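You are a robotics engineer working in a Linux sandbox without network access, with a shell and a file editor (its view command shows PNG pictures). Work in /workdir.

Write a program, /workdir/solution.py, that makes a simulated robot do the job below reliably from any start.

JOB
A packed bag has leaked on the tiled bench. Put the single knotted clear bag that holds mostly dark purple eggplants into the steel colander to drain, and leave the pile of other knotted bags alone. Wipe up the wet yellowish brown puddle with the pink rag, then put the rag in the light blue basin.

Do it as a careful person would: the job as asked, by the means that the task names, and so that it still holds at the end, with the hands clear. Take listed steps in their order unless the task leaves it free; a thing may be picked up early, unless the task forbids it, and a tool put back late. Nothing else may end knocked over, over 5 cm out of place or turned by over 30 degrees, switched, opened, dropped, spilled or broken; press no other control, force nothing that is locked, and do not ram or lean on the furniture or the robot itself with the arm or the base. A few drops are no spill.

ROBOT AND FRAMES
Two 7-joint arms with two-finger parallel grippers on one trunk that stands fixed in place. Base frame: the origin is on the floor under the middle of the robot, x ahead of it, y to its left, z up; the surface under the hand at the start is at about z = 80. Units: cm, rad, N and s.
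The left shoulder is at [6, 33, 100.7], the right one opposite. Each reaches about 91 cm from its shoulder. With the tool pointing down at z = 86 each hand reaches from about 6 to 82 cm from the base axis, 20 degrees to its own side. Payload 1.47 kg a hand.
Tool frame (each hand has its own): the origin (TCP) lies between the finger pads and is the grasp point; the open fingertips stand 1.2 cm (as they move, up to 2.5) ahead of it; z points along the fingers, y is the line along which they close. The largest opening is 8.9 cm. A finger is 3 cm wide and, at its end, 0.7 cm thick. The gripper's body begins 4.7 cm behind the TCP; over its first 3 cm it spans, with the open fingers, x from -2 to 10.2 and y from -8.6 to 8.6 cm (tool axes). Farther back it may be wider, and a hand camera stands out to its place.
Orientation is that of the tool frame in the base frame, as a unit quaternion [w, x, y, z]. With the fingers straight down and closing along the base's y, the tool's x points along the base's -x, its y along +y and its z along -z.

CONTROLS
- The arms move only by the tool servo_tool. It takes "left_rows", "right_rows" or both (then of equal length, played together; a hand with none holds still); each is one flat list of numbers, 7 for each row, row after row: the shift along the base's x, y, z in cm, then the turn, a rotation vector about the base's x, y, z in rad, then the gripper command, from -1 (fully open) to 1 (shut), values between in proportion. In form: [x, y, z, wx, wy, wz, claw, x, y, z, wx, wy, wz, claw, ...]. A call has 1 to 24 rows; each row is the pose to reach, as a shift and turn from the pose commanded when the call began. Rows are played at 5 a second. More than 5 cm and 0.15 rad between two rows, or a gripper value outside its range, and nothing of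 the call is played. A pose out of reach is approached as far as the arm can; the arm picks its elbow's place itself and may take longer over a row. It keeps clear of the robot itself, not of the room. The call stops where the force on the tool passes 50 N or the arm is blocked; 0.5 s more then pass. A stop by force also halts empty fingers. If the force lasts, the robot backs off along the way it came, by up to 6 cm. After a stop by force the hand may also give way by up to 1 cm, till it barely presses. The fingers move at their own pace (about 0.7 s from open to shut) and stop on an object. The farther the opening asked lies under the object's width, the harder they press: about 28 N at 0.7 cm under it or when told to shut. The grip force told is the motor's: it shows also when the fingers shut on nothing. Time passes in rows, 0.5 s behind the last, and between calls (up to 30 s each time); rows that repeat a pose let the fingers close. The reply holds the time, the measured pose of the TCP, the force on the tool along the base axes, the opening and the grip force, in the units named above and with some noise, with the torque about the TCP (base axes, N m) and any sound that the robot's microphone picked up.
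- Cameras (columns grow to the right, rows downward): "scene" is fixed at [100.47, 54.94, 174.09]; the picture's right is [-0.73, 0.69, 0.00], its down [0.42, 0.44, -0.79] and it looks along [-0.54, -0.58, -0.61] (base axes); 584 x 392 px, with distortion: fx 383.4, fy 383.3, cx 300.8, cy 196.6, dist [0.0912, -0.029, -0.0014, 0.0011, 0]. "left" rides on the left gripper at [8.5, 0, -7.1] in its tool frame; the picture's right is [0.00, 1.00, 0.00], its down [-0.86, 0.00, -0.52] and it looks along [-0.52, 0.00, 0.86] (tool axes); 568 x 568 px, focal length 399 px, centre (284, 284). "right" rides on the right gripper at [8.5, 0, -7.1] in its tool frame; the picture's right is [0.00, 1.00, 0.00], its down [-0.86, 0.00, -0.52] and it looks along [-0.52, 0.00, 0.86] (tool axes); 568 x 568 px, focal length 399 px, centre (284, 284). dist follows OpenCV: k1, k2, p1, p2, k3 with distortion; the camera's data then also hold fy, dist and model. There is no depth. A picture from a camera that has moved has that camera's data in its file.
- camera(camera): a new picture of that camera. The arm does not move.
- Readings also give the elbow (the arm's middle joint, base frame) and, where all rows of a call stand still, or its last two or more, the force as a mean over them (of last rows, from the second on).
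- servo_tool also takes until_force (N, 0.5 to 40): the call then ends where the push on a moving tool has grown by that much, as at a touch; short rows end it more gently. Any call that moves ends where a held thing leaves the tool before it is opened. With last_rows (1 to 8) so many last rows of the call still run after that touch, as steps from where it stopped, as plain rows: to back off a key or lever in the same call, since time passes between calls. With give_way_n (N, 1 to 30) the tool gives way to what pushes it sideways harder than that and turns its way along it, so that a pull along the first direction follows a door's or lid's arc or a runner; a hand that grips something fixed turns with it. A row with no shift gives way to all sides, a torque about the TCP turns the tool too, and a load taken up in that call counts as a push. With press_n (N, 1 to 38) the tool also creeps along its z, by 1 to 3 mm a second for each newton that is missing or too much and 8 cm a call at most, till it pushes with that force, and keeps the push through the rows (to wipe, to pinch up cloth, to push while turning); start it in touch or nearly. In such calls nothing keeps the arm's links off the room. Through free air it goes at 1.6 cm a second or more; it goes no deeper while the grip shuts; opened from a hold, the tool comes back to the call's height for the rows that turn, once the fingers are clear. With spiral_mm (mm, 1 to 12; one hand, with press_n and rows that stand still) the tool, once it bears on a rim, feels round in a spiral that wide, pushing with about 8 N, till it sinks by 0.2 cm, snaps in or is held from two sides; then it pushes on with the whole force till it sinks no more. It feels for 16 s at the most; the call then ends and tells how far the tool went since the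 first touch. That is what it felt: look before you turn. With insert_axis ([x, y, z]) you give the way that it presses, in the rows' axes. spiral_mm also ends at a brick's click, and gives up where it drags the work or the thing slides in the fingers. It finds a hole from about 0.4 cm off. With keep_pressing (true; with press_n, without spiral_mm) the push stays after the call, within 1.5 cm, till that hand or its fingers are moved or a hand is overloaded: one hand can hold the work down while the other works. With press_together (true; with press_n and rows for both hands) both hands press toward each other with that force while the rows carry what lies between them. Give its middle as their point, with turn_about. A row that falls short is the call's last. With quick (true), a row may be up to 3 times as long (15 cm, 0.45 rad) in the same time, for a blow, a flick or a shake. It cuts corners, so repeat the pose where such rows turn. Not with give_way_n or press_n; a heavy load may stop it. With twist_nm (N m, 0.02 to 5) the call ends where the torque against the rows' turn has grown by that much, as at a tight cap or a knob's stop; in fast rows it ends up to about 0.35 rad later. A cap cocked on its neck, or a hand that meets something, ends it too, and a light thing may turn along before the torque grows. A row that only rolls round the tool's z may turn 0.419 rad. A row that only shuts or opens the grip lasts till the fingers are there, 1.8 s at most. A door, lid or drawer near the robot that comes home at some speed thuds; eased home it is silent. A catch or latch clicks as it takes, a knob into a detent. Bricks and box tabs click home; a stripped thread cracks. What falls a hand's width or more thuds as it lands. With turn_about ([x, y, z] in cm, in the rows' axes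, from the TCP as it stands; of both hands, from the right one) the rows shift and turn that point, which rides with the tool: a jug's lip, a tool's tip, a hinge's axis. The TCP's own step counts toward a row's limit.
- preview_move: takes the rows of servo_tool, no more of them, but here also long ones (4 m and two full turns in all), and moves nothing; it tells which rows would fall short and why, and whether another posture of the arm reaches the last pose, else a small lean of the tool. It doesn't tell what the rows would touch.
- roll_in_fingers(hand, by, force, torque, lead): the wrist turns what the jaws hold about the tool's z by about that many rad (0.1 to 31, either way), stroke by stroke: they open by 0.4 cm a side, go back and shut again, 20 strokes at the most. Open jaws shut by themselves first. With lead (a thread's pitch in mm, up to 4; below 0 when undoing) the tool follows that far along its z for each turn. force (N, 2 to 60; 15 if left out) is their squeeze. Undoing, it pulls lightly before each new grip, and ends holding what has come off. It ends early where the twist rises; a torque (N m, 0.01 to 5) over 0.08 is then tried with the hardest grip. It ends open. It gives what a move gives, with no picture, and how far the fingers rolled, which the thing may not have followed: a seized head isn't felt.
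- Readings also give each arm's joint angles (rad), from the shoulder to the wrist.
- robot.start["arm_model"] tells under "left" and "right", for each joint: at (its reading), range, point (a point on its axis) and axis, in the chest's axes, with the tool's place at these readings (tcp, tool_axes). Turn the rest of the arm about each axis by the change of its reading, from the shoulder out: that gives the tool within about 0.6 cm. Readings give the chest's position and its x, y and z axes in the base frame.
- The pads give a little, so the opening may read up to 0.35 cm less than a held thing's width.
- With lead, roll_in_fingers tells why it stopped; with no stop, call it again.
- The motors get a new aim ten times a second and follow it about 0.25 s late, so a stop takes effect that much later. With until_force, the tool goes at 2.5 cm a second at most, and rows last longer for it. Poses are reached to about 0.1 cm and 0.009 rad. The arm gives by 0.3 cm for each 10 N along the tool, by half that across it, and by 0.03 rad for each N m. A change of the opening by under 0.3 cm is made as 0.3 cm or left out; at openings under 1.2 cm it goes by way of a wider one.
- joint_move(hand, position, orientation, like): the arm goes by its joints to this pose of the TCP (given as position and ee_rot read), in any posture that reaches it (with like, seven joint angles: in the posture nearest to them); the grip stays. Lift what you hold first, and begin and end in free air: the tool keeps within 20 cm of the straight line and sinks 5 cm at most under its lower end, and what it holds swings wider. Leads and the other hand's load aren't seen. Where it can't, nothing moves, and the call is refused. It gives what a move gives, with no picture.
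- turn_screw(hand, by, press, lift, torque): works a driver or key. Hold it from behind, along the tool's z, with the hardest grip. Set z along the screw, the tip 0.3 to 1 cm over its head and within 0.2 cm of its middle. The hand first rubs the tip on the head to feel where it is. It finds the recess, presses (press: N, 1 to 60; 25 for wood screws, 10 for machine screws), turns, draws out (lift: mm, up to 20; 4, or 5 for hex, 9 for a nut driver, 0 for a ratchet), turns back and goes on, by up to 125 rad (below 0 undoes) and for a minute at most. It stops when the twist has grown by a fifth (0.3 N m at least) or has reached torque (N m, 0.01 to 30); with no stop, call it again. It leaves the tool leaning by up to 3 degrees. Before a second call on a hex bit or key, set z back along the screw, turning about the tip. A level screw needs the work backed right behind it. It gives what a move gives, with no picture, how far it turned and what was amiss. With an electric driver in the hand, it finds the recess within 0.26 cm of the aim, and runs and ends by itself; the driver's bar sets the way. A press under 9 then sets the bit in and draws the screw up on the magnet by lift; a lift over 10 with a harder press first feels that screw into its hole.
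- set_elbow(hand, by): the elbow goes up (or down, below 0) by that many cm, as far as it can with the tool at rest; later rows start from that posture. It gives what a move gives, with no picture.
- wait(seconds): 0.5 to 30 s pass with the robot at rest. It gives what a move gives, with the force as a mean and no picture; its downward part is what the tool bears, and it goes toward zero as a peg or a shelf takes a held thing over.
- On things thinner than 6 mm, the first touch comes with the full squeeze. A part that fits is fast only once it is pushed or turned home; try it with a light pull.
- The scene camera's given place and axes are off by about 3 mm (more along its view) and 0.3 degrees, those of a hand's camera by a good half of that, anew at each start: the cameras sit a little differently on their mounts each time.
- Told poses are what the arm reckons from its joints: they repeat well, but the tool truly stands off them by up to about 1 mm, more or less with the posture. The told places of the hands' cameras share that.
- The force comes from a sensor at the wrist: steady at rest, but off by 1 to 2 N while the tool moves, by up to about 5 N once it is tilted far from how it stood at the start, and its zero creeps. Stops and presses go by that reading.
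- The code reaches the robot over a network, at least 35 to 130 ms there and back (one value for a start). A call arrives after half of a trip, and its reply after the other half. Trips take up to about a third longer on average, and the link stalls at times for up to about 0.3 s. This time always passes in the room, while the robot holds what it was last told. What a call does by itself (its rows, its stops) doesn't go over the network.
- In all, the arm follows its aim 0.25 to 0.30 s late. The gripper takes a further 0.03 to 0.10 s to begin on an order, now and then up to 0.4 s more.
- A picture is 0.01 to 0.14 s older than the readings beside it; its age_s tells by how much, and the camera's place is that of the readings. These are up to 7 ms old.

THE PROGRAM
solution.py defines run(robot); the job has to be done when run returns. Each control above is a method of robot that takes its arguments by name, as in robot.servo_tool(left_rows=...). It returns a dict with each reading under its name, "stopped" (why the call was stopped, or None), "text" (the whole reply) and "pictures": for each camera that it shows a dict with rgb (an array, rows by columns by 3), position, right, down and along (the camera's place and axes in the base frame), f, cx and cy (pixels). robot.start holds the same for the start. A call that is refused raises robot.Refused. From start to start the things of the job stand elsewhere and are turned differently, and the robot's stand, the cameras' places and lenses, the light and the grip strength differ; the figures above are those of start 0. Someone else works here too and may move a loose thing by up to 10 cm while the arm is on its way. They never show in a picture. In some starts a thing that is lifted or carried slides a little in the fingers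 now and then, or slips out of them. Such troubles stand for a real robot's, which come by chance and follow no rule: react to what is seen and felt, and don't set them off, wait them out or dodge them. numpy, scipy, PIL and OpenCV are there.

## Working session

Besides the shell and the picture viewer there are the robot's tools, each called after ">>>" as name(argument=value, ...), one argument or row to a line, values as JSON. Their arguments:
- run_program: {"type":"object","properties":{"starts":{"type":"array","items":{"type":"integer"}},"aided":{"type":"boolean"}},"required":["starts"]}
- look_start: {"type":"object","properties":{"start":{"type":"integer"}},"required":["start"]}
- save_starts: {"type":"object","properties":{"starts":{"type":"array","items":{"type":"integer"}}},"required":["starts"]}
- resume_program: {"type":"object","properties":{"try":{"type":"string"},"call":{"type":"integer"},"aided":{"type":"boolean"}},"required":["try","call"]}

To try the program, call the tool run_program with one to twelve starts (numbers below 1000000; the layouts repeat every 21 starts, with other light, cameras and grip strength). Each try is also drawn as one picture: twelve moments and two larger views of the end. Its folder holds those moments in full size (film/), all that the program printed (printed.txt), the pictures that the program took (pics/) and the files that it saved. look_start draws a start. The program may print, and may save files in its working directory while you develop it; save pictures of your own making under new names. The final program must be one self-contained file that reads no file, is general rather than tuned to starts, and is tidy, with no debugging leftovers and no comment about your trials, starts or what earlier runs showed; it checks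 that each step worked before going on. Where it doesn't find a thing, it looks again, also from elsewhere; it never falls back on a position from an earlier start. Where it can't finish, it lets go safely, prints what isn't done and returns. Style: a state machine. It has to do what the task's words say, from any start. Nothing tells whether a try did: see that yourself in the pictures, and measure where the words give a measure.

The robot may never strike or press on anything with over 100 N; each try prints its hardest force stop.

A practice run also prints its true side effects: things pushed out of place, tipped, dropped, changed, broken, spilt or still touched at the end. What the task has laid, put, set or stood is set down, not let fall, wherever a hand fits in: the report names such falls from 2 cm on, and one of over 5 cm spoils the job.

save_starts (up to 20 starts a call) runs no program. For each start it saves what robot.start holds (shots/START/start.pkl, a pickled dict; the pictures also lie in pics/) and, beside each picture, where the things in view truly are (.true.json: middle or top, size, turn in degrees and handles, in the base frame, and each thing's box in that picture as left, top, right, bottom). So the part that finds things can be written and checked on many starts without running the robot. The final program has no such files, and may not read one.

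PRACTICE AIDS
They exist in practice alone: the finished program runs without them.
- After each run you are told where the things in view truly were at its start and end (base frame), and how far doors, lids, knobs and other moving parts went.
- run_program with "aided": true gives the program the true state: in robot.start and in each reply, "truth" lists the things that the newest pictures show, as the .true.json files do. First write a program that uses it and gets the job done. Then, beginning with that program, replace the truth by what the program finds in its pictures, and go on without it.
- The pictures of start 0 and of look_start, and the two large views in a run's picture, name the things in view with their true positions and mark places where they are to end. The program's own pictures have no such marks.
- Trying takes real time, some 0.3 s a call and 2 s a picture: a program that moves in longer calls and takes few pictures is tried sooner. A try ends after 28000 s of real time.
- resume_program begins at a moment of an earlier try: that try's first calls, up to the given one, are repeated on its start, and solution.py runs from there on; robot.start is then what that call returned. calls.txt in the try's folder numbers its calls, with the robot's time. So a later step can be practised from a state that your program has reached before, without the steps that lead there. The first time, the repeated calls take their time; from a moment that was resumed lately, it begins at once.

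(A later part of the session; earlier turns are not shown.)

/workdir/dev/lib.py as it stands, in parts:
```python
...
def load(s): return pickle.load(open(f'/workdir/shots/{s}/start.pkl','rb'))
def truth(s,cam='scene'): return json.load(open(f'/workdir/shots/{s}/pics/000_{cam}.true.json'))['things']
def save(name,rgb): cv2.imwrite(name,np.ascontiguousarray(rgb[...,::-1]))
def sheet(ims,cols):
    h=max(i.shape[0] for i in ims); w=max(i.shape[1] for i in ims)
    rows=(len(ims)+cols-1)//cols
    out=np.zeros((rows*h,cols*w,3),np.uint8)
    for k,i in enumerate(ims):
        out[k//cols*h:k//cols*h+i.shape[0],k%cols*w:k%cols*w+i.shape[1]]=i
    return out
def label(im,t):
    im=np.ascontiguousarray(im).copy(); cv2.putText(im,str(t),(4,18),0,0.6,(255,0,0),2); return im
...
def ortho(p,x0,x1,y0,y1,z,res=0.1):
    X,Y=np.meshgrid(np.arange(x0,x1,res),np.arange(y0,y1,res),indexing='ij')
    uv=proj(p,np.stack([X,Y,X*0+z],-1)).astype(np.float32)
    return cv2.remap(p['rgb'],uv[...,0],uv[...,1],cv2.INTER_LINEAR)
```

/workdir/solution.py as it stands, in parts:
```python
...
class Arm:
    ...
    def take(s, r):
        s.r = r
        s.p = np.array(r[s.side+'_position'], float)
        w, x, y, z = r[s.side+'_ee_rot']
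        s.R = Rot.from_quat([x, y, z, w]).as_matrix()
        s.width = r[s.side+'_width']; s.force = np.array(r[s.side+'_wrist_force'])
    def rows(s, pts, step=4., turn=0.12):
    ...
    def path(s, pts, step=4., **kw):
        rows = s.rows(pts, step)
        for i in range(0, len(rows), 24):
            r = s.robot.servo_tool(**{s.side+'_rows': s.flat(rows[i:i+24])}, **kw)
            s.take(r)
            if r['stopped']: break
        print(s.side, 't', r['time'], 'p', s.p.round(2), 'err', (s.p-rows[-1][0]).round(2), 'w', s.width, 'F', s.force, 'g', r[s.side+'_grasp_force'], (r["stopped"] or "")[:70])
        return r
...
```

View /workdir/dev/s0.png

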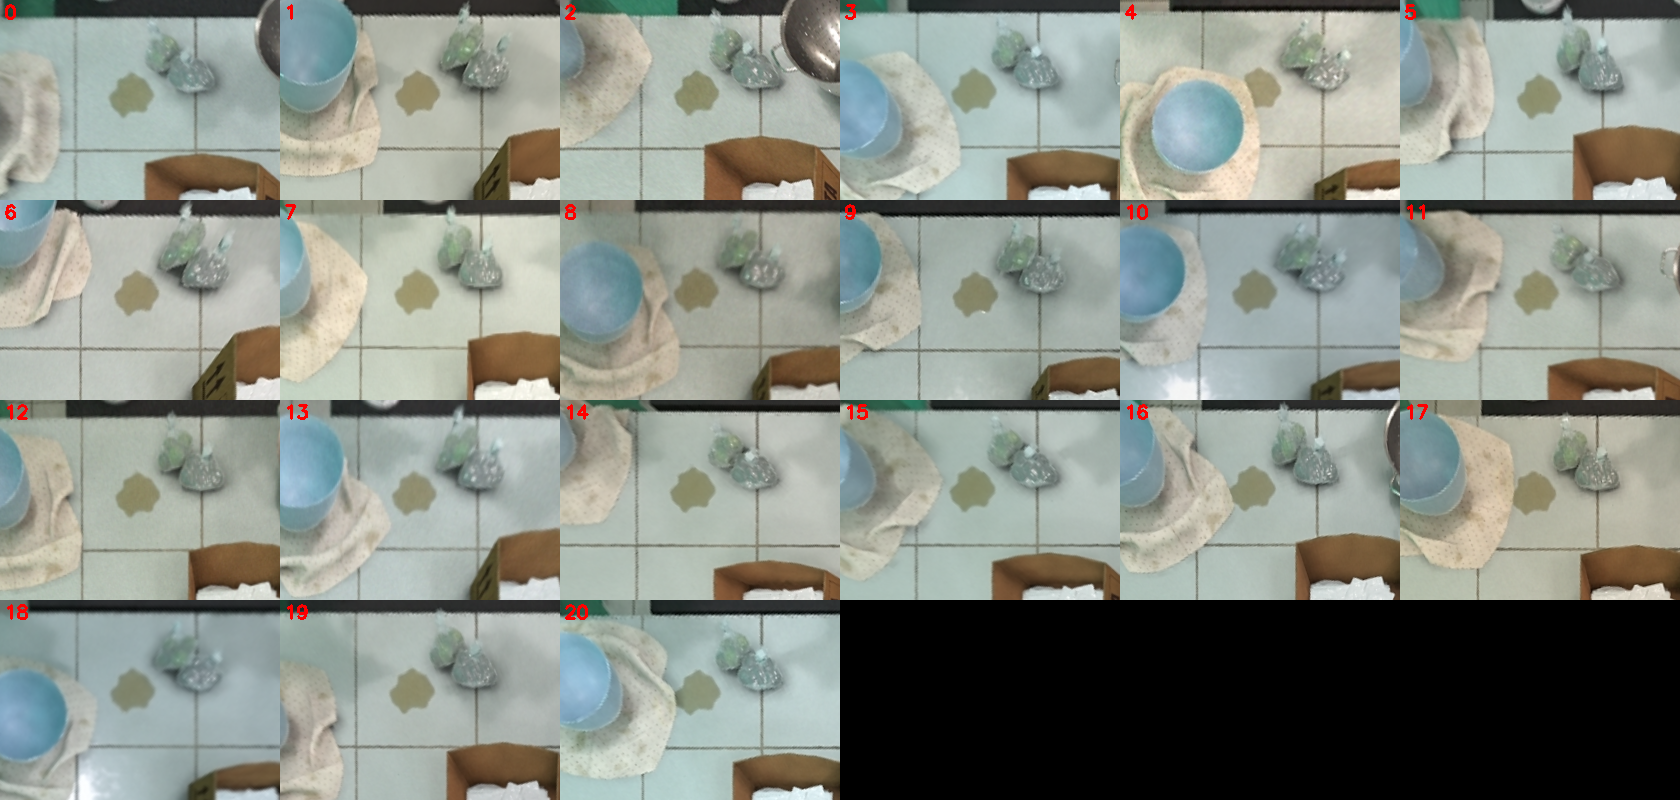

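```bash
cd /workdir/dev; cat > feat.py <<'E'
from lib import *
def disc(r): r=int(round(r)); return cv2.getStructuringElement(cv2.MORPH_ELLIPSE,(2*r+1,2*r+1))
def feats(p,x0,x1,y0,y1,z,res=0.15):
    o=ortho(p,x0,x1,y0,y1,z,res)
    valid=o.max(2)>0
    g=np.log(cv2.GaussianBlur(o.astype(np.float32),(0,0),0.8)+8)
    F=np.dstack([g.mean(2),(g[...,0]+g[...,1])/2-g[...,2],g[...,1]-(g[...,0]+g[...,2])/2])
    ref=np.median(F[valid],0)
    return o,F-ref
if __name__=='__main__':
    ims=[]
    for s in (0,2,4,10,12,23):
        d=load(s); by=[t for t in truth(s) if t['name']=='knotted bag' and t['centre'][0]>36][0]['centre'][1]
        o,F=feats(d['pictures']['left'],22,56,by-30,by+16,82)
        gm=np.hypot(cv2.Sobel(F[...,0],-1,1,0),cv2.Sobel(F[...,0],-1,0,1))/8/0.15
        v=lambda a:np.dstack([np.clip(a,0,255).astype(np.uint8)]*3)
        ims+=[label(o,s),v(128+F[...,0]*250),v(128+F[...,1]*500),v(128+F[...,2]*1000),v(gm*500)]
    save('s0.png',sheet(ims,5))
E
python3 feat.py
```

```text
(no output)
```

View /workdir/dev/s0.png

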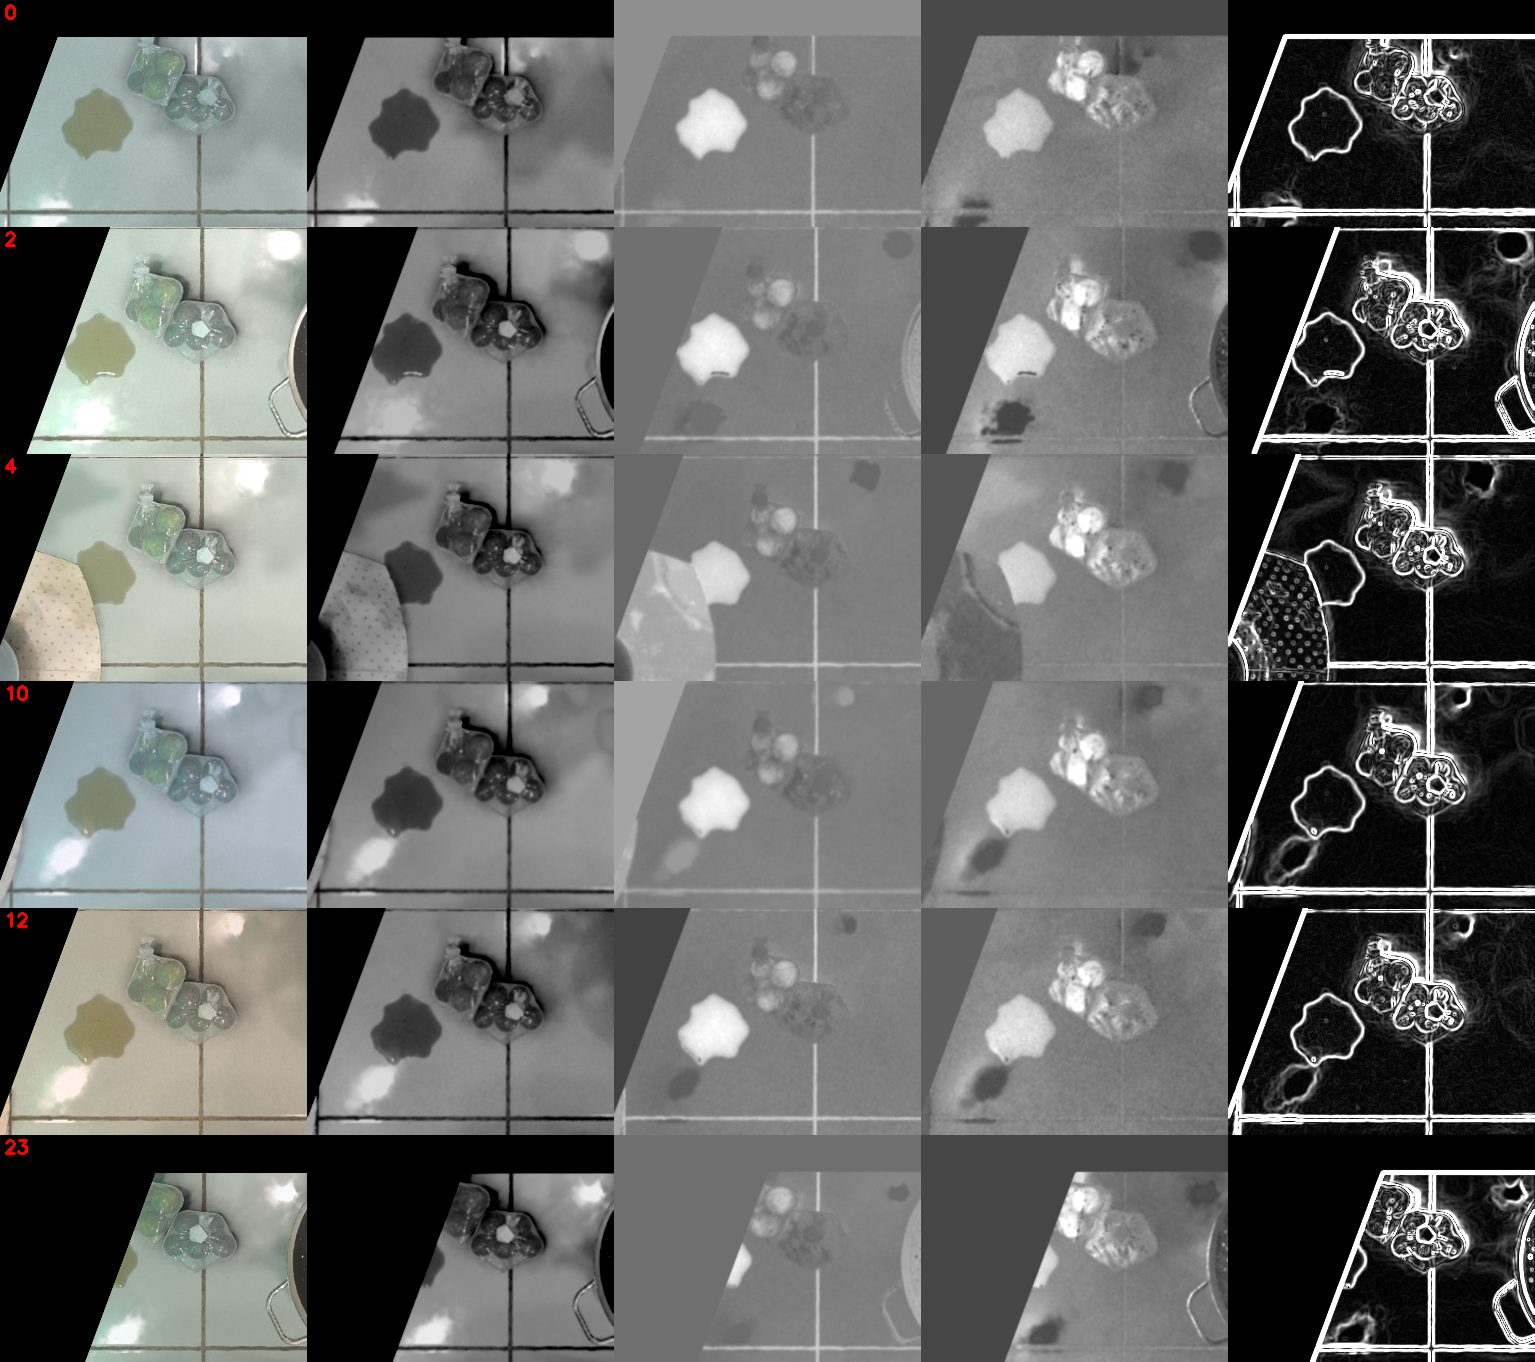

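```bash
cd /workdir; mkdir -p src; cat > src/a_head.py <<'E'
"""Drain the leaking bag in the colander, wipe up its puddle, and put the rag in the basin.

The job is a state machine (class Job). The left hand moves the bag and then watches the
bench; the right hand works the rag. Lengths are in cm and angles in rad, in the base frame.
"""
from dataclasses import dataclass

import cv2
import numpy as np
from scipy import ndimage, signal
from scipy.spatial.transform import Rotation

BENCH = 80.0
OPEN = 8.9
SHOULDER = {"left": np.array([6.0, 33.0, 100.7]), "right": np.array([6.0, -33.0, 100.7])}
ARM_SPAN, WRIST_OFFSET, HAND_LENGTH = 63.6, 7.6, 24.7
CAMERA_AT = np.array([8.5, 0.0, -7.1])
CAMERA_LOOKS = np.array([-0.52, 0.0, 0.854])
POINTING_DOWN = Rotation.from_euler("y", np.pi)


def unit(angle):
    return np.array([np.cos(angle), np.sin(angle)])


def bearing(vector):
    return float(np.arctan2(vector[1], vector[0]))


def distance(a, b):
    return float(np.hypot(a[0] - b[0], a[1] - b[1]))


def nearest_turn(angle, to, period=2 * np.pi):
    """The angle that equals `angle` up to whole periods and lies nearest to `to`."""
    return angle + period * np.round((to - angle) / period)


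E
cat > src/b_motion.py <<'E'
# ---------------------------------------------------------------------------------- motion
# A pose is [x, y, z, yaw, lean_x, lean_y]. The yaw is the bearing from the hand's camera to
# its fingers, counted without wrapping so that the wrist stays off its stops. The lean is the
# way the fingertips are tilted from straight down; its length is the tilt.

def attitude(pose):
    return (Rotation.from_rotvec([pose[5], -pose[4], 0]) * Rotation.from_euler("z", pose[3])
            * POINTING_DOWN)


def pose_from(position, rotation, near_yaw):
    fingers = rotation.apply([0, 0, 1])
    lean = np.arccos(np.clip(-fingers[2], -1, 1)) * unit(bearing(fingers))
    upright = Rotation.from_rotvec([-lean[1], lean[0], 0]) * rotation
    return np.array([*position, nearest_turn(bearing(upright.apply([-1, 0, 0])), near_yaw), *lean])


class Hand:
    """One arm: its last readings and the poses that it can take."""

    def __init__(self, side, reply):
        self.side = side
        self.shoulder = SHOULDER[side]
        self.opening = OPEN
        self.read(reply)

    def read(self, reply):
        position = reply[self.side + "_position"]
        w, x, y, z = reply[self.side + "_ee_rot"]
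        wrist = reply[self.side + "_joint angles"][6] * (1 if self.side == "left" else -1)
        self.pose = pose_from(position, Rotation.from_quat([x, y, z, w]),
                              self.easy_yaw(position) + wrist)
        self.width = reply[self.side + "_width"]
        self.squeeze = reply[self.side + "_grasp_force"]
        self.push = reply[self.side + "_wrist_force"][2]
        self.elbow_height = reply[self.side + "_elbow"][2]

    def outward(self, point):
        return bearing(np.subtract(point[:2], self.shoulder[:2]))

    def easy_yaw(self, point):
        """The yaw that leaves the wrist in the middle of its range: camera on the far side."""
        return self.outward(point) + np.pi

    def lean_needed(self, point):
        """The least outward lean with which the point is in reach, or None."""
        lean = np.arange(0, 1.1, 0.02)
        out = (distance(point, self.shoulder) - HAND_LENGTH * np.sin(lean)
               - WRIST_OFFSET * np.cos(lean))
        up = point[2] - self.shoulder[2] + HAND_LENGTH * np.cos(lean) - WRIST_OFFSET * np.sin(lean)
        enough = lean[np.hypot(out, up) <= ARM_SPAN]
        return enough[0] if len(enough) else None

    def at(self, xy, z, yaw=None, lean=0.0):
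        """A pose that leans outward by `lean`, or by as much more as the reach asks for."""
        point = [xy[0], xy[1], z]
        needed = self.lean_needed(point)
        lean = max(lean, 1.0 if needed is None else needed)
        yaw = self.pose[3] if yaw is None else yaw
        return np.array([*point, yaw, *(lean * unit(self.outward(point)))])

    def raised_to(self, z):
        return self.at(self.pose, z, lean=np.hypot(*self.pose[4:]))

    def looking(self, eye, target, yaw):
        """The pose that puts the hand's camera at `eye`, aimed at `target`."""
        rotation = attitude([0, 0, 0, yaw, 0, 0])
        swing, _ = Rotation.align_vectors([np.subtract(target, eye)], [rotation.apply(CAMERA_LOOKS)])
        rotation = swing * rotation
        return pose_from(eye - rotation.apply(CAMERA_AT), rotation, yaw)

    def steps(self, waypoints, step):
        """Waypoints cut into poses that lie at most one row apart."""
        poses, last = [], self.pose
        for pose in waypoints:
            change = pose - last
            turn = abs(change[3]) + np.hypot(*change[4:])
            count = max(1, int(np.ceil(max(np.linalg.norm(change[:3]) / step, turn / 0.13))))
            poses += [last + change * k / count for k in range(1, count + 1)]
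            last = pose
        return poses

    def rows(self, poses):
        back = attitude(self.pose).inv()
        claw = float(np.clip(1 - 2 * self.opening / OPEN, -1, 1))
        return [float(value) for pose in poses for value in
                (*(pose[:3] - self.pose[:3]), *(attitude(pose) * back).as_rotvec(), claw)]


class Rig:
    """The robot's controls in terms of poses."""

    def __init__(self, robot):
        self.robot = robot
        self.left, self.right = Hand("left", robot.start), Hand("right", robot.start)
        self.stopped = None

    def note(self, reply):
        self.left.read(reply)
        self.right.read(reply)
        self.stopped = reply["stopped"]

    def play(self, plans, **options):
        self.note(self.robot.servo_tool(
            **{hand.side + "_rows": hand.rows(poses) for hand, poses in plans.items()}, **options))

    def move_together(self, routes, step=4.0, **options):
        """Take each hand through its waypoints. False if a hand was stopped or fell short."""
        plans = {hand: hand.steps(route, step) for hand, route in routes.items()}
        length = max(len(poses) for poses in plans.values())
        plans = {hand: poses + poses[-1:] * (length - len(poses)) for hand, poses in plans.items()}
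        for first in range(0, length, 24):
            part = {hand: poses[first:first + 24] for hand, poses in plans.items()}
            if "press_n" in options:
                part = {hand: [np.r_[pose[:2], hand.pose[2:]] for pose in poses]
                        for hand, poses in part.items()}
            self.play(part, **options)
            if self.stopped or any(distance(hand.pose, poses[-1]) > 0.9 or (
                    "press_n" not in options and abs(hand.pose[2] - poses[-1][2]) > 1.4)
                    for hand, poses in part.items()):
                return False
        return True

    def move(self, hand, *waypoints, step=4.0, **options):
        return self.move_together({hand: waypoints}, step, **options)

    def grip(self, hand, opening, rows=3, **options):
        hand.opening = opening
        self.play({hand: [hand.pose] * rows}, **options)

    def wait(self, seconds):
        self.note(self.robot.wait(seconds=seconds))

    def picture(self, camera):
        return self.robot.camera(camera=camera)["pictures"][camera]


E
cat > src/x_collect.py <<'E'
def thing(r, name, k=0):
    return [t for t in r['truth'] if t['name'] == name][k]
def run(robot):
    rig = Rig(robot); L, R = rig.left, rig.right
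    bag = np.array([t for t in robot.start['truth'] if t['name']=='knotted bag' and t['centre'][0]>36][0]['centre'])
    col = np.array(thing(robot.start,'colander')['centre'])
    rag = np.array(thing(robot.start,'pink rag')['centre'])
    bas = np.array(thing(robot.start,'small basin')['centre'])
    pud = np.array([41,bag[1]-16.1,80])
    def say(ok, n):
        if not ok: print('FAIL',n,rig.stopped,L.pose.round(2),R.pose.round(2))
        if min(L.elbow_height,R.elbow_height)<112: print('elbow',n,L.elbow_height,R.elbow_height)
    def snap(c):
        r=robot.camera(camera=c)
        print(c,[(t['name'],t['centre']) for t in r['truth'] if t['name'] in('knotted bag','colander','pink rag','small basin')])
    say(rig.move_together({L:[L.at(bag,106,1.57)],R:[R.at([50,-55],118,R.easy_yaw([50,-55]))]}),0); snap('left'); snap('right')
    say(rig.move_together({L:[L.at(bag,97,1.57)],R:[R.at(rag-[14,0,0],106,R.easy_yaw(rag),0.55)]}),1); snap('left'); snap('right')
    say(rig.move_together({L:[L.at(bag,91.5,1.57)],R:[R.at(rag-[6,0,0],92,R.easy_yaw(rag),0.65)]}),2); snap('left'); snap('right')
    say(rig.move_together({L:[L.at(bag,104),L.at(col,104)],R:[R.raised_to(105),R.at(bas,112,R.easy_yaw(bas))]}),3); snap('left'); snap('right')
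    say(rig.move(L,L.looking(pud+[-2,17,32],pud,0.3)),4); snap('left')
E
cat src/a_head.py src/b_motion.py src/x_collect.py > solution.py
```

```text
(no output)
```

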